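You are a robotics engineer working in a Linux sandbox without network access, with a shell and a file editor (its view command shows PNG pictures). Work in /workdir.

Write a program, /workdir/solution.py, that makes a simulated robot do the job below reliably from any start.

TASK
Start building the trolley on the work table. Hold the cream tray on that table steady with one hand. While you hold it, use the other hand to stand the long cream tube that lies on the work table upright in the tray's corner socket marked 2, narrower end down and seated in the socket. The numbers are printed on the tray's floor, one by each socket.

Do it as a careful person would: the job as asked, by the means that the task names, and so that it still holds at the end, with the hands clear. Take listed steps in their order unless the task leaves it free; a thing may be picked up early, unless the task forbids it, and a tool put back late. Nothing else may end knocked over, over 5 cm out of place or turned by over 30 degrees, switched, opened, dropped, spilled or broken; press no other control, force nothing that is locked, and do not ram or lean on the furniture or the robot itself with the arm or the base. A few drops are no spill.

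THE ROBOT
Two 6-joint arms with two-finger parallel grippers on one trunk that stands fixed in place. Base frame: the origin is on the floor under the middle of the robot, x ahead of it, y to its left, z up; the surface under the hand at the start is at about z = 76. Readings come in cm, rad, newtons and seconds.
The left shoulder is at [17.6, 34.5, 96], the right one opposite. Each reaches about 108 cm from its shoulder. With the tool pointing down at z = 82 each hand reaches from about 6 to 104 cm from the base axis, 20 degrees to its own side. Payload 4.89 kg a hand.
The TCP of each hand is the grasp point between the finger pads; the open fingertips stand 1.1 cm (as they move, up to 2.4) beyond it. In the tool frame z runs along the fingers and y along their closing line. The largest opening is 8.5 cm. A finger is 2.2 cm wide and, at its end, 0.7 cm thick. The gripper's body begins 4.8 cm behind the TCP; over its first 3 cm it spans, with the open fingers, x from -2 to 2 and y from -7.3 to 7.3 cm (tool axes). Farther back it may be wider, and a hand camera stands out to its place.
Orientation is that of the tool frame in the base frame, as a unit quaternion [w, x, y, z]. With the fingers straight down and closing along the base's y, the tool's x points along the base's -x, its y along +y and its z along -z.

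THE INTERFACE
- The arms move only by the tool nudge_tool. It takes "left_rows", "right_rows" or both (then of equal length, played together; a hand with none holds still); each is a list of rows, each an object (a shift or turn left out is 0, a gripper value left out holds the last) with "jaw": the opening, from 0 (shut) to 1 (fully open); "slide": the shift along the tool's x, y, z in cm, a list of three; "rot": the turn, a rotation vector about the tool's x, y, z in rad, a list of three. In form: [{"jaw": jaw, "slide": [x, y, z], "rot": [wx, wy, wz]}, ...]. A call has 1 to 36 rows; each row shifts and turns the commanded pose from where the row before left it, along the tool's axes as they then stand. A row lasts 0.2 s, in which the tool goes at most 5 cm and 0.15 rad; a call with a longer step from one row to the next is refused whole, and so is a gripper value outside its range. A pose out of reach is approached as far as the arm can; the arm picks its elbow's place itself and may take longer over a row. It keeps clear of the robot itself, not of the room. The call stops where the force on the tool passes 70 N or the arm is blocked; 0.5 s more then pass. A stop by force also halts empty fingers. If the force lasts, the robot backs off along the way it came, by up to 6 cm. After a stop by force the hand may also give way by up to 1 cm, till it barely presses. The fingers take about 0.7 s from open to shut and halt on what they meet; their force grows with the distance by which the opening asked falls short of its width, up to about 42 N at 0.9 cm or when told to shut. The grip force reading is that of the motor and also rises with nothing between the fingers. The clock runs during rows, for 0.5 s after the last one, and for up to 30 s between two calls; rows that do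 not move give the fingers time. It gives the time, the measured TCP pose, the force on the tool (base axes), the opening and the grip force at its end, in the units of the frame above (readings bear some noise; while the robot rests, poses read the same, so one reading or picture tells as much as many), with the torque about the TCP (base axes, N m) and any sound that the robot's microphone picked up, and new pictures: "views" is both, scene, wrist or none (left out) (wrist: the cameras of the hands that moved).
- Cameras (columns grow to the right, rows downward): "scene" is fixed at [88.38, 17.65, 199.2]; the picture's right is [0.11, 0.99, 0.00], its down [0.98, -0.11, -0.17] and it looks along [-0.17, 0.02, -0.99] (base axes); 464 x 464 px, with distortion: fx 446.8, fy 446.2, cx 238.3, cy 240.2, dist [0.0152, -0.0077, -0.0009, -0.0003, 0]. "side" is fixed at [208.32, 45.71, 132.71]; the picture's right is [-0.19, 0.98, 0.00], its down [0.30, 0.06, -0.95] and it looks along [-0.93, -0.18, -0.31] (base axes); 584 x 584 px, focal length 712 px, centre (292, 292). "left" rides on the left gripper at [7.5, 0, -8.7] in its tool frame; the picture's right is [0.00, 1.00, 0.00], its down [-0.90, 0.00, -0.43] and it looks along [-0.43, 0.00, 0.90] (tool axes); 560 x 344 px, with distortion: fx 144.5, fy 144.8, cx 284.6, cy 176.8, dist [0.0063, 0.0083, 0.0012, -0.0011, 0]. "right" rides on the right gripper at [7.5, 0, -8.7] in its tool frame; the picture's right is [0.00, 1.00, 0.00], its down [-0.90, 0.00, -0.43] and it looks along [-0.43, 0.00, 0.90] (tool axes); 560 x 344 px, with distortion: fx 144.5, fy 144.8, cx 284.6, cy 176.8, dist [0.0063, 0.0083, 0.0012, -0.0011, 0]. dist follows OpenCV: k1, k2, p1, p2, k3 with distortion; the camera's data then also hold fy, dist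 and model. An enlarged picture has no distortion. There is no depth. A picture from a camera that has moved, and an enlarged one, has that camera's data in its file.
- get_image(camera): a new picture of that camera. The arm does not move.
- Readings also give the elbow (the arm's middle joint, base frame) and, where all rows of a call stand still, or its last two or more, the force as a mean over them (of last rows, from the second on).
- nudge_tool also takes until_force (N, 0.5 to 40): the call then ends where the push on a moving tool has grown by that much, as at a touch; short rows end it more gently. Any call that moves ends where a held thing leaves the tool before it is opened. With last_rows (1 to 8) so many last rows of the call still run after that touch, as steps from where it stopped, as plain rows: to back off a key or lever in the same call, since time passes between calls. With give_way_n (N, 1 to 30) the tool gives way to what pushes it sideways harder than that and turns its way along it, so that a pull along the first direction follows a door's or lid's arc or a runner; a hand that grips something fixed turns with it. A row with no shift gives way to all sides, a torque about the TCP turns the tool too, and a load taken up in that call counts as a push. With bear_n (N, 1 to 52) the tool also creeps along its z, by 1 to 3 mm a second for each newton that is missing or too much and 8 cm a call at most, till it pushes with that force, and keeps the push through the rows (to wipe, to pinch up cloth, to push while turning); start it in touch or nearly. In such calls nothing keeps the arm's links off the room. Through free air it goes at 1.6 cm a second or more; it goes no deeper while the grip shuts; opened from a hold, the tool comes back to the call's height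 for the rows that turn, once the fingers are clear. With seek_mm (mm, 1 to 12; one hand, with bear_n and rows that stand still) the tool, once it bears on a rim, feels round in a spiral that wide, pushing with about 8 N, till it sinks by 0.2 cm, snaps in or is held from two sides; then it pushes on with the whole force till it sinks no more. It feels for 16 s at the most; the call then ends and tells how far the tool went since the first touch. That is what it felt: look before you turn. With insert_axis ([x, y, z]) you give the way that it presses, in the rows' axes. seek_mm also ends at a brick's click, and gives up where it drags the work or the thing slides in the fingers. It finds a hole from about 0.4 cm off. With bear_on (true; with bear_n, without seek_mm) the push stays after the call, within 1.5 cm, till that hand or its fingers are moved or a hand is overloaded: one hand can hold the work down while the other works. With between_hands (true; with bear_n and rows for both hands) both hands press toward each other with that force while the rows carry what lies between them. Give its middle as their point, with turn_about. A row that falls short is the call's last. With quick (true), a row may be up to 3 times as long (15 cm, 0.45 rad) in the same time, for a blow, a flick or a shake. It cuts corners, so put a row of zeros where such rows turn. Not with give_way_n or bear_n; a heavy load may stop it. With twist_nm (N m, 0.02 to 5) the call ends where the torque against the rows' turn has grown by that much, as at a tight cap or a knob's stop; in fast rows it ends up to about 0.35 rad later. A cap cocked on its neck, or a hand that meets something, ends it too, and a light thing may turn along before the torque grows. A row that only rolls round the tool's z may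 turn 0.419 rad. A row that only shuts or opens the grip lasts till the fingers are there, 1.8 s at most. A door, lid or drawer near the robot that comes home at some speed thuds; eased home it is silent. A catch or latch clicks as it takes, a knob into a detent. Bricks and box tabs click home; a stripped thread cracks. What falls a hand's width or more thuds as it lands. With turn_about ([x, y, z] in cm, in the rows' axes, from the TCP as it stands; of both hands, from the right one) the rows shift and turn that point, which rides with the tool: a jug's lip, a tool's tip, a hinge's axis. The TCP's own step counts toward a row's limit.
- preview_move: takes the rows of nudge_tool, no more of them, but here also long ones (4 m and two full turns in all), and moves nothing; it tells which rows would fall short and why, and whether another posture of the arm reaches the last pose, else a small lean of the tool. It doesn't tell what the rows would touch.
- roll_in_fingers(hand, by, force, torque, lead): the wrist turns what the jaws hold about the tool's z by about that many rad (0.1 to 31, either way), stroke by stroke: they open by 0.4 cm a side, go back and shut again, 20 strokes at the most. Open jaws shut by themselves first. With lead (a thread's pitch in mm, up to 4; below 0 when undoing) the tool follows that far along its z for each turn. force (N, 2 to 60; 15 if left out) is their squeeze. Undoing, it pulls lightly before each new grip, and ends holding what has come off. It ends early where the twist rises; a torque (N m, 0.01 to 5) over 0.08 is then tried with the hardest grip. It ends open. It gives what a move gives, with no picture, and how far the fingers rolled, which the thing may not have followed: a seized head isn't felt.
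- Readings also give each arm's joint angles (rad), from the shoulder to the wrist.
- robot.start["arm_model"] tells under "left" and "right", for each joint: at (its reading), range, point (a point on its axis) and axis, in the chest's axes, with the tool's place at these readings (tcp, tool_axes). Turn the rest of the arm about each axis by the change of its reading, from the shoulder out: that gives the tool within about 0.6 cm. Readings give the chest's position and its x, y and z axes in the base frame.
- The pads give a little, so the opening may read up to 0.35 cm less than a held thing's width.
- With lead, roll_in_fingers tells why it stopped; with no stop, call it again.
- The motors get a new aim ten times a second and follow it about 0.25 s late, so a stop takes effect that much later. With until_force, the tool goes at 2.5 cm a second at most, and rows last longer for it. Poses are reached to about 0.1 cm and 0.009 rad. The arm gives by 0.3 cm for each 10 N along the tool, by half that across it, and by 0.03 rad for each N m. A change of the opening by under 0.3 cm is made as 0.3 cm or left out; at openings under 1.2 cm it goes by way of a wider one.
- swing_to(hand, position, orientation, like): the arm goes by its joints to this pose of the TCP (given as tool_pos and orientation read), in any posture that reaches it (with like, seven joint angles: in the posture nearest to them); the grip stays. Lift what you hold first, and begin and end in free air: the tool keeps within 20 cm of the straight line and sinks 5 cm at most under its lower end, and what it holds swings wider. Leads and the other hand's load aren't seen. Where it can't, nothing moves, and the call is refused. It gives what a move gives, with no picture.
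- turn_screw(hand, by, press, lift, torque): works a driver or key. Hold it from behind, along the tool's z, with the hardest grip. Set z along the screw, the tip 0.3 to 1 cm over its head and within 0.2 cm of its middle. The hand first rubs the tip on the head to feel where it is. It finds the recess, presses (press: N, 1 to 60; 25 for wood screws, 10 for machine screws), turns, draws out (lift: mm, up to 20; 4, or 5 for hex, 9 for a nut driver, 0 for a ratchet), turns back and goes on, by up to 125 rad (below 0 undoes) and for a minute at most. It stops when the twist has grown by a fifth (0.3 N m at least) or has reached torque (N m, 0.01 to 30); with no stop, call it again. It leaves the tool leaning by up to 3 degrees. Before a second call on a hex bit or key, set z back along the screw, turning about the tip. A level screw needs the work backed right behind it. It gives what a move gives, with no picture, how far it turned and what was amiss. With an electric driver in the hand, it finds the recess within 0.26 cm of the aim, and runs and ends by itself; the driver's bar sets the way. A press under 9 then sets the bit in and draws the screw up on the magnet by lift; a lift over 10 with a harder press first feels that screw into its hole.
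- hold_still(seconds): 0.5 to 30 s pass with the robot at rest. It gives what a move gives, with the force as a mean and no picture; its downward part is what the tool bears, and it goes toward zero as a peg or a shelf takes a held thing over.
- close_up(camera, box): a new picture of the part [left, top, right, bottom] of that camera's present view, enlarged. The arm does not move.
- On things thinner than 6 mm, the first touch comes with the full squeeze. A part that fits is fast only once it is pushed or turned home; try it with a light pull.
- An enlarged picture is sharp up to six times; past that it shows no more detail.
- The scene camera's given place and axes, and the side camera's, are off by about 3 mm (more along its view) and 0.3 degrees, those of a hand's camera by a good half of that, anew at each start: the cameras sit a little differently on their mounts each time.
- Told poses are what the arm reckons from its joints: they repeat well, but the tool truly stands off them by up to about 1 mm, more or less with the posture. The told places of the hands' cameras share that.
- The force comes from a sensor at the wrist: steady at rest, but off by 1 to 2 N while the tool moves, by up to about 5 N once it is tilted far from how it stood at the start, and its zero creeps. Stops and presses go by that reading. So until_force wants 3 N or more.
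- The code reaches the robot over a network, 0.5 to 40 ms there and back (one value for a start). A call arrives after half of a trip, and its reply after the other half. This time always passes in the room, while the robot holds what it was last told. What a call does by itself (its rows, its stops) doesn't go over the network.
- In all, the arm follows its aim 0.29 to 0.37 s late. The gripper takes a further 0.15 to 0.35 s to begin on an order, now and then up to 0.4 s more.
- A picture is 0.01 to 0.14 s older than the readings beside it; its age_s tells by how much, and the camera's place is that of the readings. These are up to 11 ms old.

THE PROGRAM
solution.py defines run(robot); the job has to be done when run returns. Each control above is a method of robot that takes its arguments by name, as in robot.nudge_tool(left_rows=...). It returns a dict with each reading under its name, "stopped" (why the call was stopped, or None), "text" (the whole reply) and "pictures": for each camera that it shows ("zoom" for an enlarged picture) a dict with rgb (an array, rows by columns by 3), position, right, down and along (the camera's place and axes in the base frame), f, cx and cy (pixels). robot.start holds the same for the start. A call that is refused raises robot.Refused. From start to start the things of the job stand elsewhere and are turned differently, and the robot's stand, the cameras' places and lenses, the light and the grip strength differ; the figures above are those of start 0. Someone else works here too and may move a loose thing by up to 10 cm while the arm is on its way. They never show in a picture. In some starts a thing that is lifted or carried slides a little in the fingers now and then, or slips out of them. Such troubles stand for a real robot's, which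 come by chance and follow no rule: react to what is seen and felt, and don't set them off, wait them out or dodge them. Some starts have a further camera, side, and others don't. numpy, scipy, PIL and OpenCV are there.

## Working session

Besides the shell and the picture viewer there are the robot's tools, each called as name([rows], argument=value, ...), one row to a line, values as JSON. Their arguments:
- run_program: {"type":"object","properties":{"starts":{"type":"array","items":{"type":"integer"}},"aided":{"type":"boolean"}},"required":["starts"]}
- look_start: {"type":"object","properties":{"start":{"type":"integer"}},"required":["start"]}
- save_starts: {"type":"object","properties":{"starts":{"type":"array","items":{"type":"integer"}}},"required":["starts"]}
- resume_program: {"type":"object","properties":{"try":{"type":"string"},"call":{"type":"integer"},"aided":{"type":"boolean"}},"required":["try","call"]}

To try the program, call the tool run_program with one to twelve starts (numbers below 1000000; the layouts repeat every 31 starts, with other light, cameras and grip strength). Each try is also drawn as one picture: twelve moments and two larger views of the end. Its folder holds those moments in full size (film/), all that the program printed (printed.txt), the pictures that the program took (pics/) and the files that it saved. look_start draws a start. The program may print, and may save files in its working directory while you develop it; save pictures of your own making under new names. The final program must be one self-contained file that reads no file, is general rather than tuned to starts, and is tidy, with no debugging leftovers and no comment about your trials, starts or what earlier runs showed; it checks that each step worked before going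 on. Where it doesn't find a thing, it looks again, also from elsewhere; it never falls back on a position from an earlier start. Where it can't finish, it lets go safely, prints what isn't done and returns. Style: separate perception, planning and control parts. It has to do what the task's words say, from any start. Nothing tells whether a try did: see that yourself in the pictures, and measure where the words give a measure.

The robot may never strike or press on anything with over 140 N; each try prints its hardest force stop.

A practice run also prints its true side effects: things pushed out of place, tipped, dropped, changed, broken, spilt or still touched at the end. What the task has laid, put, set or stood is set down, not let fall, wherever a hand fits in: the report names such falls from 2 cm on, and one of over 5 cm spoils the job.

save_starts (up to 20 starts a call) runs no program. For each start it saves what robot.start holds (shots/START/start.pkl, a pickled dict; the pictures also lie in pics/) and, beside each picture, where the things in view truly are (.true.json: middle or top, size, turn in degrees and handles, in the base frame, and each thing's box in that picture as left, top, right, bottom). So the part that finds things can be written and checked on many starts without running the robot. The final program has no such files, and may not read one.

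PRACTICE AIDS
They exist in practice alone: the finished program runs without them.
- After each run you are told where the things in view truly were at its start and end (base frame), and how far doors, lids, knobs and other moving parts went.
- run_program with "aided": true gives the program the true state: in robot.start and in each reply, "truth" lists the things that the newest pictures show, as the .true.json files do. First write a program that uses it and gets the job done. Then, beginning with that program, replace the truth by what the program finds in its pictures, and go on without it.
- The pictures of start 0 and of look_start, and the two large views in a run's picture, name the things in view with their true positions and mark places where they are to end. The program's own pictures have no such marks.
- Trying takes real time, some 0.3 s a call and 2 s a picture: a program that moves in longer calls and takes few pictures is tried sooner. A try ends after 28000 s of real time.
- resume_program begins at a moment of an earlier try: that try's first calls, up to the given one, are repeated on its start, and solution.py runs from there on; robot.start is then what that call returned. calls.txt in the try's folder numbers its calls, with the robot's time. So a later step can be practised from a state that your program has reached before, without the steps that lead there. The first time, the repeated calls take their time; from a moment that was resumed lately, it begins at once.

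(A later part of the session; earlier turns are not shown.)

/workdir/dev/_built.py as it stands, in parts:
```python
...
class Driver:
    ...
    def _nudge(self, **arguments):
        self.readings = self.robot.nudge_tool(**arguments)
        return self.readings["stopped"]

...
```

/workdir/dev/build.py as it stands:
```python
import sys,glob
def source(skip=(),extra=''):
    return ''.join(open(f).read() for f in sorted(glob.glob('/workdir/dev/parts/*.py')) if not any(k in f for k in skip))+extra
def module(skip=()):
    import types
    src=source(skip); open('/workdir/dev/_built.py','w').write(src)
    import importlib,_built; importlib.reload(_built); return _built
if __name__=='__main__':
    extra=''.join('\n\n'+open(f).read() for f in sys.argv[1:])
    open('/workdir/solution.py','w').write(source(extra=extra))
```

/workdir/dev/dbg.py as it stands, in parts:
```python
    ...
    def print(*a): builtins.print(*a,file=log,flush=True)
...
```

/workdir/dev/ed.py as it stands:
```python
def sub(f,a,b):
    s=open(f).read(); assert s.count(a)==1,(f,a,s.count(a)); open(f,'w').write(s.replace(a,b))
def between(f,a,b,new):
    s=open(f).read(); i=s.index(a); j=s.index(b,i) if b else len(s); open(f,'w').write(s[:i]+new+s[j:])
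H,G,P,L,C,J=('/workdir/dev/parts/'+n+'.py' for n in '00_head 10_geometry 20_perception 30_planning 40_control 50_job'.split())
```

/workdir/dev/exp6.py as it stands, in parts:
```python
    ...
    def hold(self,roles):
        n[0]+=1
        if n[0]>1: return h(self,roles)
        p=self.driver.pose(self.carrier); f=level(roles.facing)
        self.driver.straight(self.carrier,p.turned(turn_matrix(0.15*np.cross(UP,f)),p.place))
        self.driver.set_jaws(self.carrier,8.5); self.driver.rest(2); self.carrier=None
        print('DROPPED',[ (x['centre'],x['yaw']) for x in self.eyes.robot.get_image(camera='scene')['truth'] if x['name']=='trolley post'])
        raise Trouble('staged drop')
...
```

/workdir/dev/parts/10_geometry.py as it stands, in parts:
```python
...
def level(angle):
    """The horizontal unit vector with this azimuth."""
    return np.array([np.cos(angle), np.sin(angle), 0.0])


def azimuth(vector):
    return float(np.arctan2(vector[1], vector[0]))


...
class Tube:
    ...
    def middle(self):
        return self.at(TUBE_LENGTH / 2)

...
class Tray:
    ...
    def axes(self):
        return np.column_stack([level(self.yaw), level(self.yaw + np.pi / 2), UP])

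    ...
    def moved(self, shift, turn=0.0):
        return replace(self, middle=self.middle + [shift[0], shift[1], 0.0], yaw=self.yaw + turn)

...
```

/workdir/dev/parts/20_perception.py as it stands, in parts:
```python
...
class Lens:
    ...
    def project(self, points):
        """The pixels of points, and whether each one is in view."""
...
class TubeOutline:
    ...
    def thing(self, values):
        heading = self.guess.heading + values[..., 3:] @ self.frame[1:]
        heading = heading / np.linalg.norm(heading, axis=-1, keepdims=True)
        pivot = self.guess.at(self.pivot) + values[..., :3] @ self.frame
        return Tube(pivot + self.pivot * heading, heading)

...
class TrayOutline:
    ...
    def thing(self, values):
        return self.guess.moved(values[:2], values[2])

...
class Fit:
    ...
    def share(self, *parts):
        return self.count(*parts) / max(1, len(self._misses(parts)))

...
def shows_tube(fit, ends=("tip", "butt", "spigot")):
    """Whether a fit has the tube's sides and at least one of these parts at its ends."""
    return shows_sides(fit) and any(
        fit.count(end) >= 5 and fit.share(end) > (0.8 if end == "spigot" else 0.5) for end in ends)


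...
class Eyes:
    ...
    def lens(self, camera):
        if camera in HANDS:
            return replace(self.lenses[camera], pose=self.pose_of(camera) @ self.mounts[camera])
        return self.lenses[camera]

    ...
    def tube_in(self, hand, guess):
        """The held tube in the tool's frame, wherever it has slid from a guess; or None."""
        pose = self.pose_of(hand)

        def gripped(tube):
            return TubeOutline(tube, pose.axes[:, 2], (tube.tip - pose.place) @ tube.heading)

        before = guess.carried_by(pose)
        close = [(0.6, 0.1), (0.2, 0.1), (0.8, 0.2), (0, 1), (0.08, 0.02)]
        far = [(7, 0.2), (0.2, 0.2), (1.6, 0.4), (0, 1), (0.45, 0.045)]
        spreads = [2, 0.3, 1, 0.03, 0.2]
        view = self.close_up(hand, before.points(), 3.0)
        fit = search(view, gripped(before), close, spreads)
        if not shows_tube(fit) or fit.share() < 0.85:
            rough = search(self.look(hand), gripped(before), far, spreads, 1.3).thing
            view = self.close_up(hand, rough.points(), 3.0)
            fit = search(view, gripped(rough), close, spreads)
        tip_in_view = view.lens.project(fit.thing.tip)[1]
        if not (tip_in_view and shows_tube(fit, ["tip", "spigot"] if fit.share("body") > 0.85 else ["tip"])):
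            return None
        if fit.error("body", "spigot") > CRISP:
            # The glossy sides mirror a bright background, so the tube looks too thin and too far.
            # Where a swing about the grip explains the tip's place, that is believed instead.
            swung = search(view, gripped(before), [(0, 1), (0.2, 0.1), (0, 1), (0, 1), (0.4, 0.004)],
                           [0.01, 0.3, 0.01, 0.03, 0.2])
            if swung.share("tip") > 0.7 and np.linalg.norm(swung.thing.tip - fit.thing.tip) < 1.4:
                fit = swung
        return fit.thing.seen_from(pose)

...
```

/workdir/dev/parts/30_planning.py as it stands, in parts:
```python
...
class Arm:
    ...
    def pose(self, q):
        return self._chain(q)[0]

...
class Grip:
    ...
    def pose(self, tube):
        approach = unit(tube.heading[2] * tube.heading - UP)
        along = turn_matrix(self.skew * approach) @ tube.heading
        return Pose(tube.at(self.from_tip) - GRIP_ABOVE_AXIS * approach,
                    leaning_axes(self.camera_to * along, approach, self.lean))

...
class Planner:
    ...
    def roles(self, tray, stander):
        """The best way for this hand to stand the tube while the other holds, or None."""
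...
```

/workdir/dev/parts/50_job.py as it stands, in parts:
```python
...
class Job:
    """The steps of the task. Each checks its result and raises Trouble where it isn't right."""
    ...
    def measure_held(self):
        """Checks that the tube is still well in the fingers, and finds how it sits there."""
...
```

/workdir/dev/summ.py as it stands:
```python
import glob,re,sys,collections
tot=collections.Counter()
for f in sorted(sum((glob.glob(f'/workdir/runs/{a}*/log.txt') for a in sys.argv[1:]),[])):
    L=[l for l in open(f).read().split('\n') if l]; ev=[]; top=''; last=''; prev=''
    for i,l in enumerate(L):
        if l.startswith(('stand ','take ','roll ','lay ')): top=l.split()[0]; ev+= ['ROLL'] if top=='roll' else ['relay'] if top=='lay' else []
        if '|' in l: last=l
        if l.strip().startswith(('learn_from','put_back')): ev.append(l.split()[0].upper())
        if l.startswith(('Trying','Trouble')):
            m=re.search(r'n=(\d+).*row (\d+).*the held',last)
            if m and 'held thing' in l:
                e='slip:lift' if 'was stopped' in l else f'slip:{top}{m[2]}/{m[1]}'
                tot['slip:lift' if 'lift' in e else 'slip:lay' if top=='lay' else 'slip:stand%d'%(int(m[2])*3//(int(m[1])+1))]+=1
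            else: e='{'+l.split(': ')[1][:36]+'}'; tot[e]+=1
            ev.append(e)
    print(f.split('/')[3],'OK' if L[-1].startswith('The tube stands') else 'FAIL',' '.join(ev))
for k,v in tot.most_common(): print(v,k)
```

```bash
cd /workdir/dev; python - <<'EOF'
from ed import *
sub(P,'''        tip_in_view = view.lens.project(fit.thing.tip)[1]
        if not (tip_in_view and shows_tube(fit, ["tip", "spigot"] if fit.share("body") > 0.85 else ["tip"])):
''','''        ends = ["tip", "spigot"] if fit.share("body") > 0.85 else ["tip"]
        if not (view.lens.project(fit.thing.tip)[1] and shows_tube(fit, ends)):
''')
EOF
cat > exp7.py <<'EOF'
def _stage():
    state={'n':0}
    mode=[None]
    g=Job.hold_tray
    def hold_tray(self,roles):
        k=int(abs(self.tray.middle[0])*10)%3
        if state['n']==0:
            state['n']=1; print('STAGE',k)
            if k==0:      # sinks while waiting
                self.driver._nudge(**{f'{self.carrier}_rows':[{'jaw':3.9/8.5},{},{'jaw':0},{},{}]})
                self.measure_held()
            elif k==1:    # believed tray is 7 cm off along the held wall
                self.tray=self.tray.moved(7*level(azimuth(roles.hold.pose(self.tray).axes[:,0])))
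            else:
                t=g(self,roles); l=Job.lower
                def lower(self,mouth,facing):
                    Job.lower=l
                    self.driver._nudge(**{f'{self.carrier}_rows':[{'jaw':3.9/8.5},{},{'jaw':0},{},{}]})
                    return l(self,mouth,facing)
                Job.lower=lower
                return t
        return g(self,roles)
    Job.hold_tray=hold_tray
_stage()
EOF
python build.py dbg.py exp7.py
```

```text
(no output)
```

run_program(starts=[5,9,10,11,12,16,20,23,26,28], aided=true)

```text
start 5: the program ran to its end; ended at 144 s after 72 calls; force stops 0; side effects: none; picture: runs/024_start5/film.png
truly, at the start (base frame, cm): base tray middle [75.4, 25.1, 78.3], turned -2.0 degrees; trolley post middle [60.2, -20.1, 77.7], turned -124.0 degrees; base tray socket number 2 top [91.2, -0.4, 78.5], turned -2.0 degrees
truly, at the end (base frame, cm): base tray middle [75.4, 25.1, 78.3], turned -2.0 degrees; trolley post middle [91.2, -0.4, 95.5], turned -32.0 degrees; base tray socket number 2 top [91.2, -0.4, 78.5], turned -2.0 degrees
STAGE 0

start 9: the program ran to its end; ended at 180 s after 87 calls; force stops 0; side effects: none; picture: runs/024_start9/film.png
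truly, at the start (base frame, cm): base tray middle [102.5, 20.8, 78.3], turned -113.0 degrees; trolley post middle [75.2, -20.1, 77.7], turned -124.0 degrees; base tray socket number 2 top [73.0, 15.5, 78.5], turned -113.0 degrees
truly, at the end (base frame, cm): base tray middle [102.0, 21.2, 78.3], turned -113.0 degrees; trolley post middle [72.6, 15.8, 95.5], turned -154.0 degrees; base tray socket number 2 top [72.6, 15.8, 78.5], turned -113.0 degrees
STAGE 1

start 10: the program ran to its end; ended at 366 s after 190 calls; force stops 0; side effects: none; picture: runs/024_start10/film.png
truly, at the start (base frame, cm): base tray middle [66.7, 20.5, 78.3], turned 74.0 degrees; trolley post middle [50.2, -30.1, 77.7], turned -124.0 degrees; base tray socket number 2 top [95.3, 29.3, 78.5], turned 74.0 degrees
truly, at the end (base frame, cm): base tray middle [66.7, 20.4, 78.3], turned 74.0 degrees; trolley post middle [112.4, 21.8, 79.9], turned 106.0 degrees; base tray socket number 2 top [95.3, 29.2, 78.5], turned 74.0 degrees
STAGE 2
Not done: the tube isn't seen standing in the socket.

start 11: the program ran to its end; ended at 105 s after 52 calls; force stops 0; side effects: none; picture: runs/024_start11/film.png
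truly, at the start (base frame, cm): base tray middle [90.3, 41.1, 78.3], turned -47.0 degrees; trolley post middle [75.2, -15.1, 77.7], turned -124.0 degrees; base tray socket number 2 top [83.5, 11.9, 78.5], turned -47.0 degrees
truly, at the end (base frame, cm): base tray middle [90.4, 41.4, 78.3], turned -45.0 degrees; trolley post middle [84.2, 12.1, 95.5], turned 0.0 degrees; base tray socket number 2 top [84.2, 12.1, 78.5], turned -45.0 degrees
STAGE 2

start 12: the program ran to its end; ended at 260 s after 149 calls; force stops 0; side effects: none; picture: runs/024_start12/film.png
truly, at the start (base frame, cm): base tray middle [75.8, 35.6, 78.3], turned -65.0 degrees; trolley post middle [75.2, -15.1, 77.7], turned -124.0 degrees; base tray socket number 2 top [59.9, 10.2, 78.5], turned -65.0 degrees
truly, at the end (base frame, cm): base tray middle [75.6, 35.9, 78.3], turned -66.0 degrees; trolley post middle [59.7, 10.5, 95.5], turned 61.0 degrees; base tray socket number 2 top [59.7, 10.5, 78.5], turned -66.0 degrees
STAGE 1

start 16: the program ran to its end; ended at 107 s after 54 calls; force stops 0; side effects: none; picture: runs/024_start16/film.png
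truly, at the start (base frame, cm): base tray middle [72.5, 27.2, 78.3], turned 14.0 degrees; trolley post middle [50.2, -20.1, 77.7], turned -124.0 degrees; base tray socket number 2 top [94.7, 7.1, 78.5], turned 14.0 degrees
truly, at the end (base frame, cm): base tray middle [72.1, 27.2, 78.3], turned 14.0 degrees; trolley post middle [94.0, 6.8, 95.5], turned 19.0 degrees; base tray socket number 2 top [94.0, 6.8, 78.5], turned 14.0 degrees
STAGE 2

start 20: the program ran to its end; ended at 390 s after 212 calls; force stops 0; side effects: none; picture: runs/024_start20/film.png
truly, at the start (base frame, cm): base tray middle [87.9, 31.5, 78.3], turned -40.0 degrees; trolley post middle [80.2, -15.1, 77.7], turned -124.0 degrees; base tray socket number 2 top [84.6, 1.7, 78.5], turned -40.0 degrees
truly, at the end (base frame, cm): base tray middle [87.6, 31.8, 78.3], turned -40.0 degrees; trolley post middle [84.1, 2.0, 95.5], turned 153.0 degrees; base tray socket number 2 top [84.1, 2.0, 78.5], turned -40.0 degrees
STAGE 1

start 23: the program ran to its end; ended at 110 s after 53 calls; force stops 0; side effects: none; picture: runs/024_start23/film.png
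truly, at the start (base frame, cm): base tray middle [84.4, 26.1, 78.3], turned 3.0 degrees; trolley post middle [75.2, -20.1, 77.7], turned -124.0 degrees; base tray socket number 2 top [102.0, 1.9, 78.5], turned 3.0 degrees
truly, at the end (base frame, cm): base tray middle [84.1, 26.0, 78.3], turned 3.0 degrees; trolley post middle [101.7, 1.8, 95.5], turned -82.0 degrees; base tray socket number 2 top [101.7, 1.8, 78.5], turned 3.0 degrees
STAGE 2

start 26: the program ran to its end; ended at 249 s after 117 calls; force stops 0; side effects: none; picture: runs/024_start26/film.png
truly, at the start (base frame, cm): base tray middle [83.3, 32.8, 78.3], turned -77.0 degrees; trolley post middle [70.2, -10.1, 77.7], turned -124.0 degrees; base tray socket number 2 top [62.6, 11.1, 78.5], turned -77.0 degrees
truly, at the end (base frame, cm): base tray middle [82.9, 32.4, 78.3], turned -78.0 degrees; trolley post middle [61.8, 11.1, 95.5], turned 10.0 degrees; base tray socket number 2 top [61.8, 11.1, 78.5], turned -78.0 degrees
STAGE 2

start 28: the program ran to its end; ended at 308 s after 138 calls; force stops 0; side effects: post on the floor; picture: runs/024_start28/film.png
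truly, at the start (base frame, cm): base tray middle [90.1, 29.5, 78.3], turned -53.0 degrees; trolley post middle [75.2, -15.1, 77.7], turned -124.0 degrees; base tray socket number 2 top [79.9, 1.3, 78.5], turned -53.0 degrees
truly, at the end (base frame, cm): base tray middle [90.1, 29.5, 78.3], turned -53.0 degrees; trolley post middle [-49.6, -55.1, 1.8], turned 88.0 degrees; base tray socket number 2 top [79.9, 1.3, 78.5], turned -53.0 degrees
Not done: the tube isn't seen standing in the socket.
```

```bash
cd /workdir/dev; python summ.py 024; grep STAGE ../runs/024*/log.txt
```

```text
024_start10 FAIL relay {the tube wasn't found.} {the tube wasn't found.} {the tube wasn't found.}
024_start11 OK {the tube is no longer where it was s} LEARN_FROM_RIM
024_start12 OK {the tube is no longer where it was s} relay slip:lay6/6 slip:lift {the tube doesn't enter the socket.} PUT_BACK LEARN_FROM_RIM
024_start16 OK {the tube is no longer where it was s}
024_start20 OK {the tube is no longer where it was s} slip:stand19/20 relay slip:lay10/13 {the tube doesn't enter the socket.} PUT_BACK slip:stand21/23 slip:lift slip:lift
024_start23 OK {the tube is no longer where it was s}
024_start26 OK {the tube is no longer where it was s} relay LEARN_FROM_RIM
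024_start28 FAIL {the tube is no longer where it was s} slip:lift slip:stand10/17 {the tube wasn't found.} {the tube wasn't found.} {the tube wasn't found.}
024_start5 OK {the tube's tip isn't seen from the r} PUT_BACK
024_start9 OK {the left hand hasn't got the tray's } PUT_BACK {the tube is no longer where it was s}
8 {the tube is no longer where it was s}
6 {the tube wasn't found.}
4 slip:lift
2 slip:lay
2 {the tube doesn't enter the socket.}
2 slip:stand2
1 slip:stand1
1 {the tube's tip isn't seen from the r}
1 {the left hand hasn't got the tray's }
../runs/024_start10/log.txt:STAGE 2
../runs/024_start11/log.txt:STAGE 2
../runs/024_start12/log.txt:STAGE 1
../runs/024_start16/log.txt:STAGE 2
../runs/024_start20/log.txt:STAGE 1
../runs/024_start23/log.txt:STAGE 2
../runs/024_start26/log.txt:STAGE 2
../runs/024_start5/log.txt:STAGE 0
../runs/024_start9/log.txt:STAGE 1
```

```bash
cd /workdir/dev; grep -v '# pic\|refine' ../runs/024_start28/log.txt | cut -c1-190 | sed -n '30,62p'; echo; grep -v '# pic' ../runs/024_start10/log.txt | sed -n '/STAGE/,$p' | cut -c1-190 | head -75
```

```text
    | t=42.8 right n=8 [67.27, -5.79, 78.7] F=[-1.7, 2.3, 0.3] w=8.53 g=0.0 
    tube_under -> Tube([58.6   2.52 77.76],[-0.72   0.694  0.   ])
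    | t=45.0 right n=3 [67.27, -5.79, 78.73] F=[-2.1, 2.0, 0.5] w=3.48 g=30.6 
    | t=47.1 right n=7 [67.2, -5.78, 87.71] F=[-2.0, 1.6, -0.5] w=0.0 g=24.0 stopped in row 7 (right hand): the held 
Trouble: the right hand was stopped: stopped in row 7 (right hand): the held thing left the tool; the commanded pose is now the measured one.
withdraw 
  | t=48.4 right n=3 [67.2, -5.78, 87.72] F=[-1.6, 1.6, -0.3] w=0.0 g=23.7 
  | t=50.3 right n=3 [67.2, -5.78, 87.72] F=[-1.6, 2.1, -0.3] w=4.97 g=0.1 
  | t=55.0 right n=20 [41.32, -61.91, 107.9] F=[0.2, 0.6, -0.4] w=4.97 g=0.1 
survey 
  find_tray -> Tray([90.24 29.9 ],126.6,s=[80.01  1.75])
  find_tube -> (Tube([57.72  3.79 77.76],[-0.713  0.701  0.   ]), Room)
  withdraw 
stand Roles(right,31,0.44) Grip(12.0,30,1,8.5)
  take right Grip(12.0,30,1,8.5)
    | t=60.8 right n=3 [41.33, -61.91, 107.9] F=[0.3, 0.7, -0.1] w=8.53 g=0.0 
    | t=65.5 right n=20 [66.32, -4.61, 87.83] F=[-1.6, 2.4, -0.6] w=8.53 g=0.0 
    tube_under -> Tube([58.19  3.8  77.76],[-0.711  0.703  0.   ])
    | t=69.2 right n=12 [66.7, -4.64, 82.4] F=[-1.2, 2.4, 0.3] w=8.53 g=0.0 
    tube_under -> Tube([58.23  3.8  77.76],[-0.711  0.704  0.   ])
    | t=72.2 right n=8 [66.67, -4.66, 78.73] F=[-1.1, 1.9, -0.4] w=8.53 g=0.0 
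    tube_under -> Tube([58.22  3.8  77.76],[-0.711  0.704  0.   ])
    | t=74.6 right n=3 [66.68, -4.66, 78.75] F=[-1.6, 2.1, -0.3] w=3.48 g=30.4 
    | t=76.7 right n=7 [66.63, -4.65, 87.73] F=[-1.3, 1.9, -1.1] w=3.48 g=29.9 
  measure_held 
    tube_in -> Tube([9.88 0.22 6.79],[0.865 0.006 0.502])
  | t=79.7 right n=17 [74.78, 5.72, 91.32] F=[-0.1, 0.1, -0.1] w=0.0 g=23.4 stopped in row 10 (right hand): the held
Trouble: the right hand didn't arrive: stopped in row 10 (right hand): the held thing left the tool; the commanded pose is now the measured one.
withdraw 
  | t=81.0 right n=3 [74.77, 5.7, 91.32] F=[0.0, 0.3, 0.4] w=0.0 g=23.3 
  | t=83.1 right n=3 [74.77, 5.7, 91.32] F=[0.4, 0.0, 0.0] w=4.99 g=0.0  heard: thud
  | t=88.8 right n=25 [41.49, -62.0, 107.92] F=[0.5, 0.5, -0.4] w=4.99 g=0.1  heard: thud
survey 

STAGE 2
  hold_tray Roles(left,-15,0.45)
    | t=78.0 right n=3 [41.47, -61.96, 108.07] F=[-0.4, 0.5, 0.8] w=5.05 g=0.1 
    | t=83.4 right n=23 [49.57, 7.82, 88.7] F=[0.1, -0.5, 0.7] w=5.05 g=0.1 
    tray_under -> Tray([66.42 20.46],73.6,s=[95.06 29.2 ])
    | t=86.3 right n=11 [49.33, 7.57, 83.37] F=[0.3, 0.5, 1.5] w=5.05 g=0.0 
    | t=88.7 right n=8 [49.41, 7.59, 79.72] F=[-0.1, 0.1, 1.5] w=5.05 g=0.0 
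    | t=90.6 right n=3 [49.41, 7.6, 79.73] F=[0.5, 0.7, 2.0] w=1.83 g=30.4 
  hold_tray -> Tray([66.42 20.46],73.6,s=[95.06 29.2 ])
  enter [95.06 29.2  80.5 ] Roles(left,-15,0.45)
    is_caught -0.65
    is_caught -> False
    | t=93.1 left n=9 [93.94, 29.57, 95.77] F=[-1.4, 0.0, -3.2] w=3.45 g=29.9 
      refine -> Fit([95.32 29.23 80.62] ring=45/52:0.48 bore=25/28:0.38)
      refine -> Fit(Tube([95.   29.21 83.76],[-0.003 -0.    -1.   ]) body=4/4:0.14 spigot=12/12:0.37 collar=0/0:2.00 tip=10/11:0.38 butt=0/0:2.00)
    mouth_and_tip -> ([95.32 29.23 80.62], True)
    | t=96.1 left n=5 [93.94, 29.56, 95.78] F=[-1.1, 0.1, -2.6] w=0.0 g=24.3  heard: thud
    lower [95.32 29.23 80.62] -0.26
      | t=98.0 left n=6 [94.26, 29.53, 93.22] F=[-0.4, 0.0, -1.9] w=0.0 g=24.1 
      | t=99.0 left n=1 [94.25, 29.54, 93.25] F=[-0.8, 0.2, -2.2] w=0.0 g=24.2 
      | t=99.9 left n=1 [94.14, 29.53, 93.25] F=[-1.1, 0.0, -2.2] w=0.0 g=24.6 
      | t=105.0 left n=22 [94.34, 29.53, 90.11] F=[-1.1, -0.6, -2.4] w=0.0 g=24.0 
    lower -> True
  enter -> [95.32 29.23 80.62]
  press_home [95.32 29.23 80.62]
    | t=110.7 left n=25 [94.41, 29.51, 87.72] F=[-1.4, -0.5, -2.2] w=0.0 g=24.4 
      gap_darkness -> 0.43
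    is_seated -> True
  press_home -> True
  | t=113.1 left n=3 [94.4, 29.51, 87.72] F=[-1.3, -0.4, -2.4] w=8.53 g=0.0 
  | t=115.8 left n=10 [85.75, 31.8, 90.72] F=[-0.8, 0.0, -2.8] w=8.53 g=0.0 
withdraw 
  | t=117.5 right n=3 [49.41, 7.59, 79.75] F=[0.0, -0.4, 1.2] w=4.99 g=0.1 
  | t=119.4 right n=6 [49.42, 7.56, 87.47] F=[-0.5, -0.3, 0.5] w=4.99 g=0.0 
  | t=124.8 right n=23 [41.34, -61.95, 107.82] F=[0.2, 0.6, 0.8] w=4.99 g=0.0 
  | t=129.3 left n=19 [41.29, 61.88, 107.98] F=[0.1, 0.4, -0.4] w=8.53 g=0.0 
  refine -> Fit(Tube([95.57 29.46 78.62],[ 0.004 -0.002 -1.   ]) body=9/88:1.77 spigot=8/12:0.89 collar=3/12:1.50 tip=11/11:0.32 butt=1/11:1.77)
is_standing -> False
survey 
    refine -> Fit(Tray([66.47 20.72],73.7,s=[95.11 29.52]) ring=79/80:0.60 wall=70/128:1.01)
  find_tray -> Tray([66.47 20.72],73.7,s=[95.11 29.52])
    refine -> Fit(Tube([94.64 29.91 77.99],[-0.917  0.398 -0.001]) body=70/87:0.56 spigot=6/12:1.34 collar=6/6:0.10 tip=6/11:1.15 butt=0/0:2.00)
    refine -> Fit(Tube([94.59 29.92 78.21],[-0.917  0.399 -0.   ]) body=74/87:0.53 spigot=4/12:1.40 collar=6/6:0.04 tip=6/11:1.15 butt=0/0:2.00)
    refine -> Fit(Tube([94.38 29.95 79.09],[-0.917  0.399  0.   ]) body=78/87:0.43 spigot=2/12:1.55 collar=5/5:0.18 tip=5/11:1.16 butt=0/0:2.00)
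    refine -> Fit(Tube([125.59  16.34  79.05],[ 0.916 -0.401  0.   ]) body=76/87:0.46 spigot=0/5:2.00 collar=5/12:1.45 tip=0/0:2.00 butt=6/11:0.92)
  find_tube -> None
    refine -> Fit(Tube([94.64 29.91 77.99],[-0.917  0.398 -0.001]) body=70/87:0.56 spigot=6/12:1.34 collar=6/6:0.10 tip=6/11:1.15 butt=0/0:2.00)
    refine -> Fit(Tube([94.59 29.92 78.21],[-0.917  0.399 -0.   ]) body=74/87:0.53 spigot=5/12:1.41 collar=6/6:0.03 tip=6/11:1.15 butt=0/0:2.00)
    refine -> Fit(Tube([94.38 29.95 79.1 ],[-0.917  0.399  0.   ]) body=78/87:0.43 spigot=2/12:1.56 collar=5/5:0.19 tip=5/11:1.16 butt=0/0:2.00)
    refine -> Fit(Tube([125.59  16.35  79.04],[ 0.916 -0.401  0.   ]) body=75/87:0.48 spigot=0/5:2.00 collar=5/12:1.39 tip=0/0:2.00 butt=6/11:0.92)
  find_tube -> None
  | t=141.5 left n=17 [52.78, 10.64, 117.94] F=[-0.4, 0.2, -1.0] w=8.53 g=0.0 
    refine -> Fit(Tube([76.55 35.41 78.99],[-0.941  0.301 -0.152]) body=23/88:1.58 spigot=10/12:0.56 collar=3/6:1.08 tip=1/11:1.82 butt=0/0:2.00)
    refine -> Fit(Tube([76.21 36.24 77.88],[-0.918  0.335 -0.214]) body=18/88:1.68 spigot=8/12:0.90 collar=3/4:0.79 tip=0/11:2.00 butt=0/0:2.00)
    refine -> Fit(Tube([102.08  29.55  77.96],[-0.871  0.491  0.004]) body=20/36:0.98 spigot=6/12:1.05 collar=0/0:2.00 tip=10/11:0.58 butt=0/0:2.00)
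    refine -> Fit(Tube([102.26  29.58  78.28],[-0.868  0.497  0.01 ]) body=16/36:1.16 spigot=7/12:0.81 collar=0/0:2.00 tip=10/11:0.34 butt=0/0:2.00)
    refine -> Fit(Tube([61.98 39.82 78.67],[-0.957  0.289 -0.003]) body=47/88:0.92 spigot=6/12:1.38 collar=9/12:0.63 tip=0/11:2.00 butt=7/11:0.93)
    refine -> Fit(Tube([65.49 38.36 79.26],[-0.965  0.261  0.039]) body=55/88:0.88 spigot=0/12:1.96 collar=7/12:1.02 tip=1/11:1.90 butt=10/11:0.54)
    refine -> Fit(Tube([70.48 36.91 79.15],[-0.93   0.351 -0.109]) body=46/88:1.04 spigot=3/12:1.65 collar=11/12:0.57 tip=0/11:2.00 butt=1/11:1.77)
    refine -> Fit(Tube([71.49 36.33 79.64],[-0.936  0.342 -0.086]) body=44/88:1.10 spigot=0/12:1.91 collar=12/12:0.49 tip=2/11:1.66 butt=3/11:1.56)
  find_tube -> None
  | t=149.5 left n=17 [41.45, 62.0, 107.76] F=[0.0, -0.3, 0.0] w=8.53 g=0.0 
  | t=153.8 right n=18 [53.47, -6.68, 117.98] F=[-0.4, -0.4, 1.4] w=4.99 g=0.0 
    refine -> Fit(Tube([50.06 44.08 78.1 ],[-0.96   0.28   0.001]) body=59/77:0.64 spigot=4/12:1.53 collar=0/4:2.00 tip=7/11:0.92 butt=0/0:2.00)
    refine -> Fit(Tube([45.74 45.2  78.23],[-0.96   0.28   0.002]) body=62/84:0.64 spigot=2/12:1.62 collar=0/6:2.00 tip=6/11:1.12 butt=0/5:2.00)
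    refine -> Fit(Tube([45.73 44.85 78.5 ],[-0.96   0.28   0.002]) body=62/83:0.57 spigot=2/12:1.63 collar=0/6:2.00 tip=6/11:1.13 butt=0/4:2.00)
    refine -> Fit(Tube([78.39 35.32 78.45],[ 0.96  -0.279 -0.002]) body=62/84:0.59 spigot=0/6:1.85 collar=5/12:1.46 tip=0/4:2.00 butt=5/11:1.32)
    refine -> Fit(Tube([47.84 45.9  78.14],[ 0.244  0.963 -0.111]) body=44/88:1.02 spigot=3/12:1.58 collar=6/12:1.01 tip=11/11:0.55 butt=5/11:1.21)
    refine -> Fit(Tube([47.79 43.32 80.06],[ 0.278  0.961 -0.016]) body=46/88:1.00 spigot=2/12:1.79 collar=5/12:1.32 tip=11/11:0.39 butt=8/11:0.72)
  find_tube -> None
  | t=160.9 right n=18 [41.44, -61.95, 107.62] F=[0.0, 0.6, 1.2] w=4.99 g=0.1 
  | t=164.9 left n=16 [34.81, 12.98, 117.92] F=[-0.4, -0.5, -1.2] w=8.53 g=0.1 
    refine -> Fit(Tube([77.45 34.25 79.4 ],[-0.931  0.336 -0.143]) body=25/71:1.41 spigot=6/12:1.15 collar=0/0:2.00 tip=1/11:1.82 butt=0/0:2.00)
    refine -> Fit(Tube([72.83 33.85 82.34],[-0.969  0.234  0.075]) body=45/88:1.07 spigot=6/12:1.26 collar=5/12:1.34 tip=1/11:1.82 butt=0/5:2.00)
    refine -> Fit(Tube([61.74 38.65 78.87],[-0.956  0.294  0.   ]) body=38/88:1.28 spigot=5/12:1.34 collar=12/12:0.37 tip=0/11:2.00 butt=8/11:0.79)
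```

View /workdir/runs/024_start28/film.png

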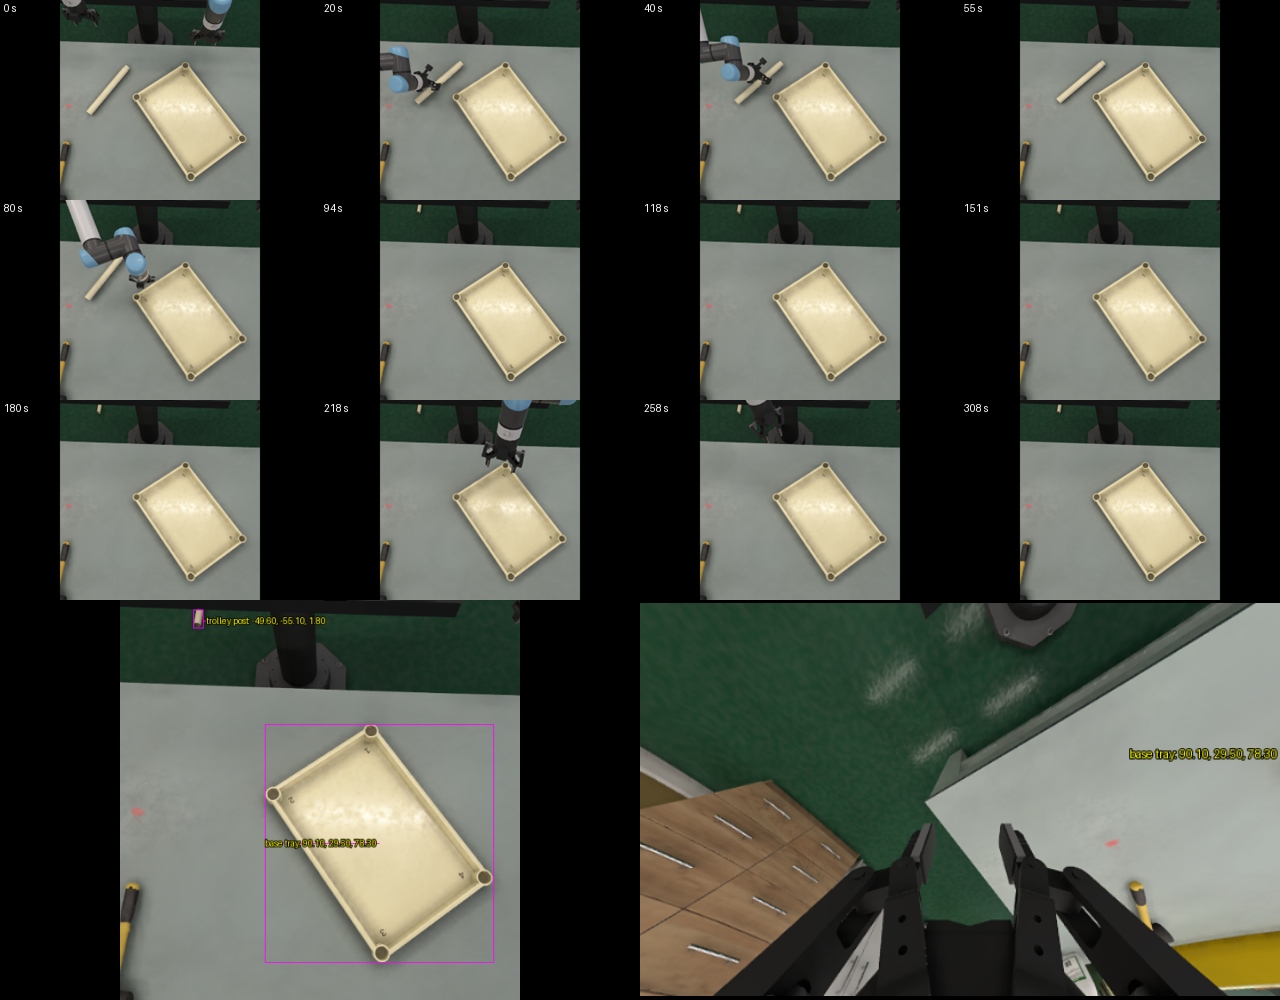

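View /workdir/runs/024_start10/film.png

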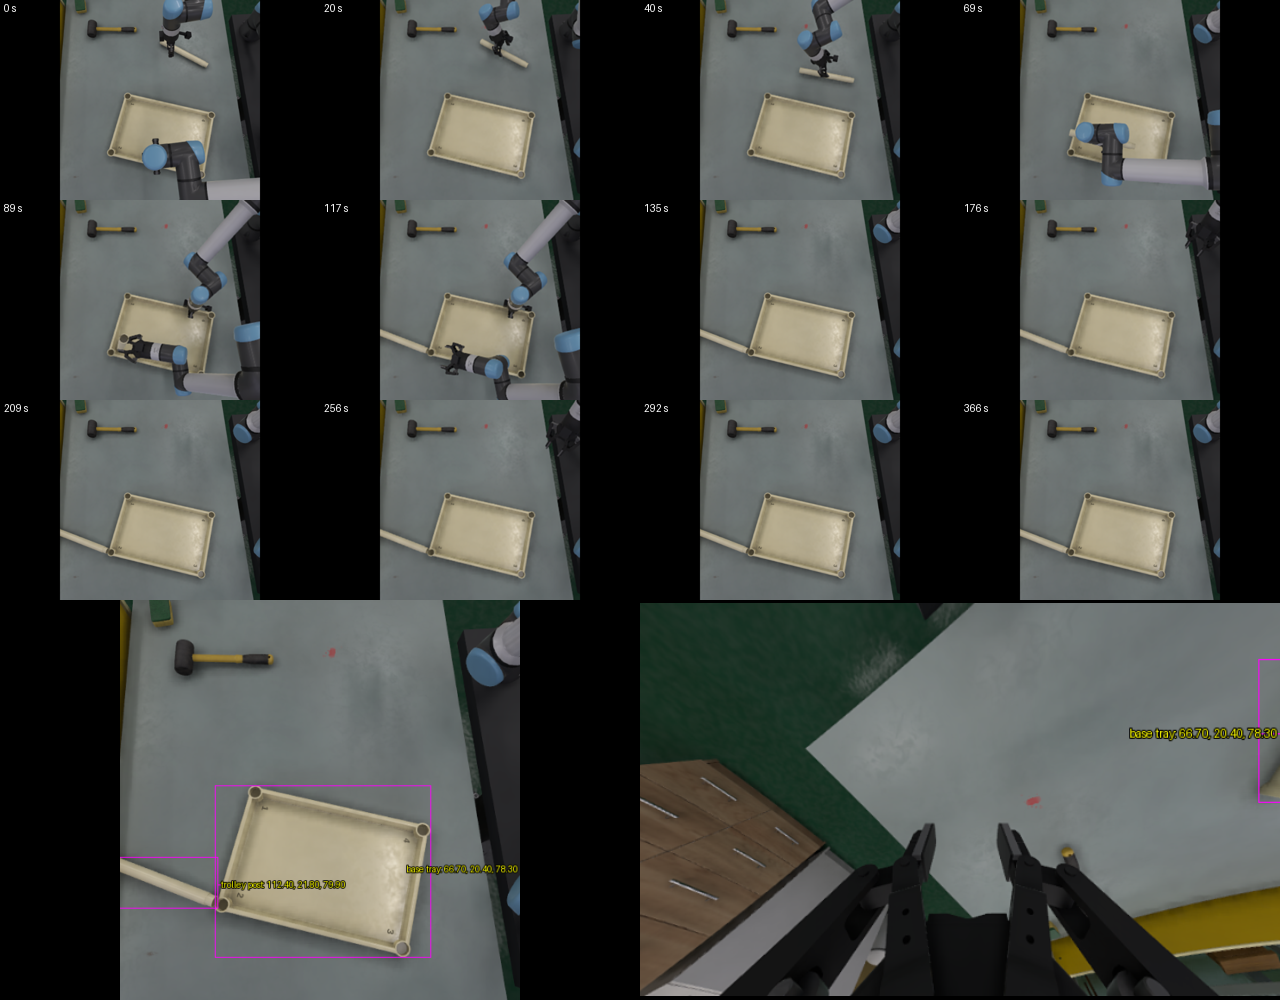

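```bash
cd /workdir/dev; wc -l parts/*; cat parts/00_head* parts/10_geometry*
```

```text
   42 parts/00_head.py
  197 parts/10_geometry.py
  655 parts/20_perception.py
  497 parts/30_planning.py
   58 parts/40_control.py
  375 parts/50_job.py
 1824 total
"""Stand the trolley's tube in socket 2 of its tray while the other hand holds the tray.

The file has five parts: geometry, perception, planning, control and the job itself.
Lengths are in cm, angles in rad, forces in N, and places in the robot's base frame.
"""
import contextlib
import itertools
from dataclasses import dataclass, replace

import cv2
import numpy as np
from scipy import ndimage
from scipy.optimize import least_squares
from scipy.spatial.transform import Rotation

HANDS = ("left", "right")
UP = np.array([0.0, 0.0, 1.0])
WANTED_SOCKET = 2

TABLE_Z = 76.0
TUBE_LENGTH = 34.0
TUBE_RADIUS = 1.765
SPIGOT_LENGTH = 2.0
SPIGOT_RADIUS = 1.565
SOCKET_GRID = (16.5, 25.0)      # half distances between the sockets
MOUTH_RADIUS = 1.72
CHAMFER = 0.12
FLOOR_Z = TABLE_Z + 1.1         # the tray's floor
RIM_Z = TABLE_Z + 4.5
WALL_MIDDLE = 0.7               # how far a wall's middle stands outside the socket grid
WALL_OUTSIDE = 1.57             # and its outer face
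FULL_OPENING = 8.5


class Trouble(Exception):
    """A step did not work; the message says what was seen or felt."""


class DeadEnd(Trouble):
    """There is nothing to try as things lie."""


# ======================================================================================
# Geometry
# ======================================================================================

def unit(vector):
    return vector / np.linalg.norm(vector)


def level(angle):
    """The horizontal unit vector with this azimuth."""
    return np.array([np.cos(angle), np.sin(angle), 0.0])


def azimuth(vector):
    return float(np.arctan2(vector[1], vector[0]))


def angle_between(a, b):
    return float(np.arccos(np.clip(unit(a) @ unit(b), -1.0, 1.0)))


def on_sight_line(eye, points, height):
    """Where the lines from an eye through points reach a height."""
    return eye + (points - eye) * (height - eye[2]) / (points[..., 2:] - eye[2])


def turn_matrix(rotation_vector):
    return Rotation.from_rotvec(rotation_vector).as_matrix()


def turn_onto(a, b):
    """The least rotation that takes the direction a to the direction b."""
    axis = np.cross(a, b)
    size = np.linalg.norm(axis)
    return np.eye(3) if size < 1e-9 else turn_matrix(axis / size * angle_between(a, b))


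def segment_distances(a0, a1, b0, b1):
    """The distance of every segment a0-a1 from every segment b0-b1."""
    u, v = (a1 - a0)[:, None], (b1 - b0)[None]
    w = a0[:, None] - b0[None]
    uu, vv, uv = (u * u).sum(-1) + 1e-9, (v * v).sum(-1) + 1e-9, (u * v).sum(-1)
    uw, vw = (u * w).sum(-1), (v * w).sum(-1)
    s = np.clip((uv * vw - vv * uw) / (uu * vv - uv * uv + 1e-9), 0, 1)
    t = np.clip((uv * s + vw) / vv, 0, 1)
    s = np.clip((uv * t - uw) / uu, 0, 1)
    return np.linalg.norm(w + s[..., None] * u - t[..., None] * v, axis=-1)


def capsule_gap(first, second):
    """The least gap between two sets of capsules, each a row of end, end, radius."""
    distances = segment_distances(first[:, :3], first[:, 3:6], second[:, :3], second[:, 3:6])
    return float((distances - first[:, 6, None] - second[None, :, 6]).min())


def capsule(a, b, radius):
    return np.concatenate([a, b, [radius]])


@dataclass(frozen=True, eq=False)
class Pose:
    """A place and a rotation matrix whose columns are the tool's axes."""
    place: np.ndarray
    axes: np.ndarray

    def __matmul__(self, other):
        return Pose(self.place + self.axes @ other.place, self.axes @ other.axes)

    def inverse(self):
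        return Pose(-self.axes.T @ self.place, self.axes.T)

    def shifted(self, shift):
        return Pose(self.place + shift, self.axes)

    def turned(self, turn, about):
        return Pose(about + turn @ (self.place - about), turn @ self.axes)

    def step_to(self, other):
        """The shift and the rotation vector, both in this pose's axes, that lead to other."""
        return (self.axes.T @ (other.place - self.place),
                Rotation.from_matrix(self.axes.T @ other.axes).as_rotvec())

    def line_to(self, other, stride):
        """Poses along the straight line to other, no more than stride apart."""
        shift, turn = self.step_to(other)
        count = int(max(np.linalg.norm(shift) / stride, np.linalg.norm(turn) / 0.08)) + 1
        return [Pose(self.place + self.axes @ shift * k, self.axes @ turn_matrix(turn * k))
                for k in np.arange(1, count + 1) / count]

    def sweep_to(self, other, arch, long_way):
        """Poses on an arch to other that turn about the vertical and tilt no more than needed."""
        turn = other.axes @ self.axes.T
        yaw = np.arctan2(turn[1, 0] - turn[0, 1], turn[0, 0] + turn[1, 1])
        tilt = Rotation.from_matrix(turn_matrix(-yaw * UP) @ turn).as_rotvec()
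        yaw -= long_way * np.copysign(2 * np.pi, yaw)
        return [Pose(self.place + k * (other.place - self.place) + arch * np.sin(np.pi * k) * UP,
                     turn_matrix(k * yaw * UP) @ turn_matrix(k * tilt) @ self.axes)
                for k in np.linspace(0, 1, 25)]


@dataclass(frozen=True, eq=False)
class Tube:
    """The middle of the tube's narrow end, and the direction in which that end points."""
    tip: np.ndarray
    heading: np.ndarray

    def at(self, distance):
        """The point on the axis at this distance from the tip."""
        return self.tip - distance * self.heading

    @property
    def middle(self):
        return self.at(TUBE_LENGTH / 2)

    def points(self, first=0.0, last=TUBE_LENGTH):
        """Points along the axis between two distances from the tip."""
        return self.at(np.linspace(first, last, 18)[:, None])

    def flipped(self):
        return Tube(self.at(TUBE_LENGTH), -self.heading)

    def seen_from(self, pose):
        return Tube(pose.axes.T @ (self.tip - pose.place), pose.axes.T @ self.heading)

    def carried_by(self, pose):
        return Tube(pose.place + pose.axes @ self.tip, pose.axes @ self.heading)

    def distance_to(self, other):
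        """How far the end that differs most lies from the other tube's."""
        return max(np.linalg.norm(self.at(d) - other.at(d)) for d in (0, TUBE_LENGTH))

    def body(self):
        return capsule(self.at(1.0), self.at(TUBE_LENGTH - 1.0), TUBE_RADIUS)[None]


def lying_tube(middle, angle):
    heading = level(angle)
    centre = np.array([middle[0], middle[1], TABLE_Z + TUBE_RADIUS])
    return Tube(centre + heading * TUBE_LENGTH / 2, heading)


@dataclass(frozen=True, eq=False)
class Tray:
    """The tray's middle at rim height, its turn, and which corner is the wanted socket."""
    middle: np.ndarray
    yaw: float
    wanted: int = 0

    CORNER_SIGNS = np.array([[1, -1], [1, 1], [-1, 1], [-1, -1]])

    @property
    def axes(self):
        return np.column_stack([level(self.yaw), level(self.yaw + np.pi / 2), UP])

    def outward(self, local):
        """Base-frame places of points given in the tray's own axes, from the rim down."""
        return self.middle + np.asarray(local, float) @ self.axes.T

    @property
    def corners(self):
        return self.outward(np.c_[self.CORNER_SIGNS * SOCKET_GRID, np.zeros(4)])

    @property
    def socket(self):
        return self.corners[self.wanted]

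    def moved(self, shift, turn=0.0):
        return replace(self, middle=self.middle + [shift[0], shift[1], 0.0], yaw=self.yaw + turn)

    def distance_to(self, other):
        return float(np.linalg.norm(self.corners - other.corners, axis=1).max())

    def distance_outside(self, points):
        """How far points lie outside the tray's outline, seen from above; negative inside."""
        excess = np.abs(((points - self.middle) @ self.axes)[..., :2]) - SOCKET_GRID
        outside = np.linalg.norm(np.maximum(excess, 0), axis=-1)
        return outside + np.minimum(excess.max(-1), 0) - WALL_OUTSIDE

    def resting(self, tube):
        """The tube as it rests on the table, in the tray or across its walls."""
        heading = level(azimuth(tube.heading))
        stations = np.linspace(-TUBE_LENGTH / 2, TUBE_LENGTH / 2, 69)
        outside = self.distance_outside(tube.middle + stations[:, None] * heading)
        support = np.select([outside > 0, outside > -WALL_OUTSIDE], [TABLE_Z, RIM_Z - 0.2], FLOOR_Z)
        slopes = np.linspace(-0.3, 0.3, 121)
        heights = (support - slopes[:, None] * stations).max(1) + TUBE_RADIUS
        best = np.argmin(heights + 0.01 * abs(slopes))
        heading = unit(heading + slopes[best] * UP)
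        return Tube(np.r_[tube.middle[:2], heights[best]] + heading * TUBE_LENGTH / 2, heading)

    def walls(self):
        """The four walls and the sockets' bosses as capsules that reach up to the rim."""
        ends = self.outward(np.c_[self.CORNER_SIGNS * np.add(SOCKET_GRID, 0.4), [-1.7] * 4])
        return np.array([capsule(ends[k - 1], ends[k], 1.7) for k in range(4)]
                        + [capsule(boss, boss, 2.7) for boss in self.corners - 2 * UP])
```

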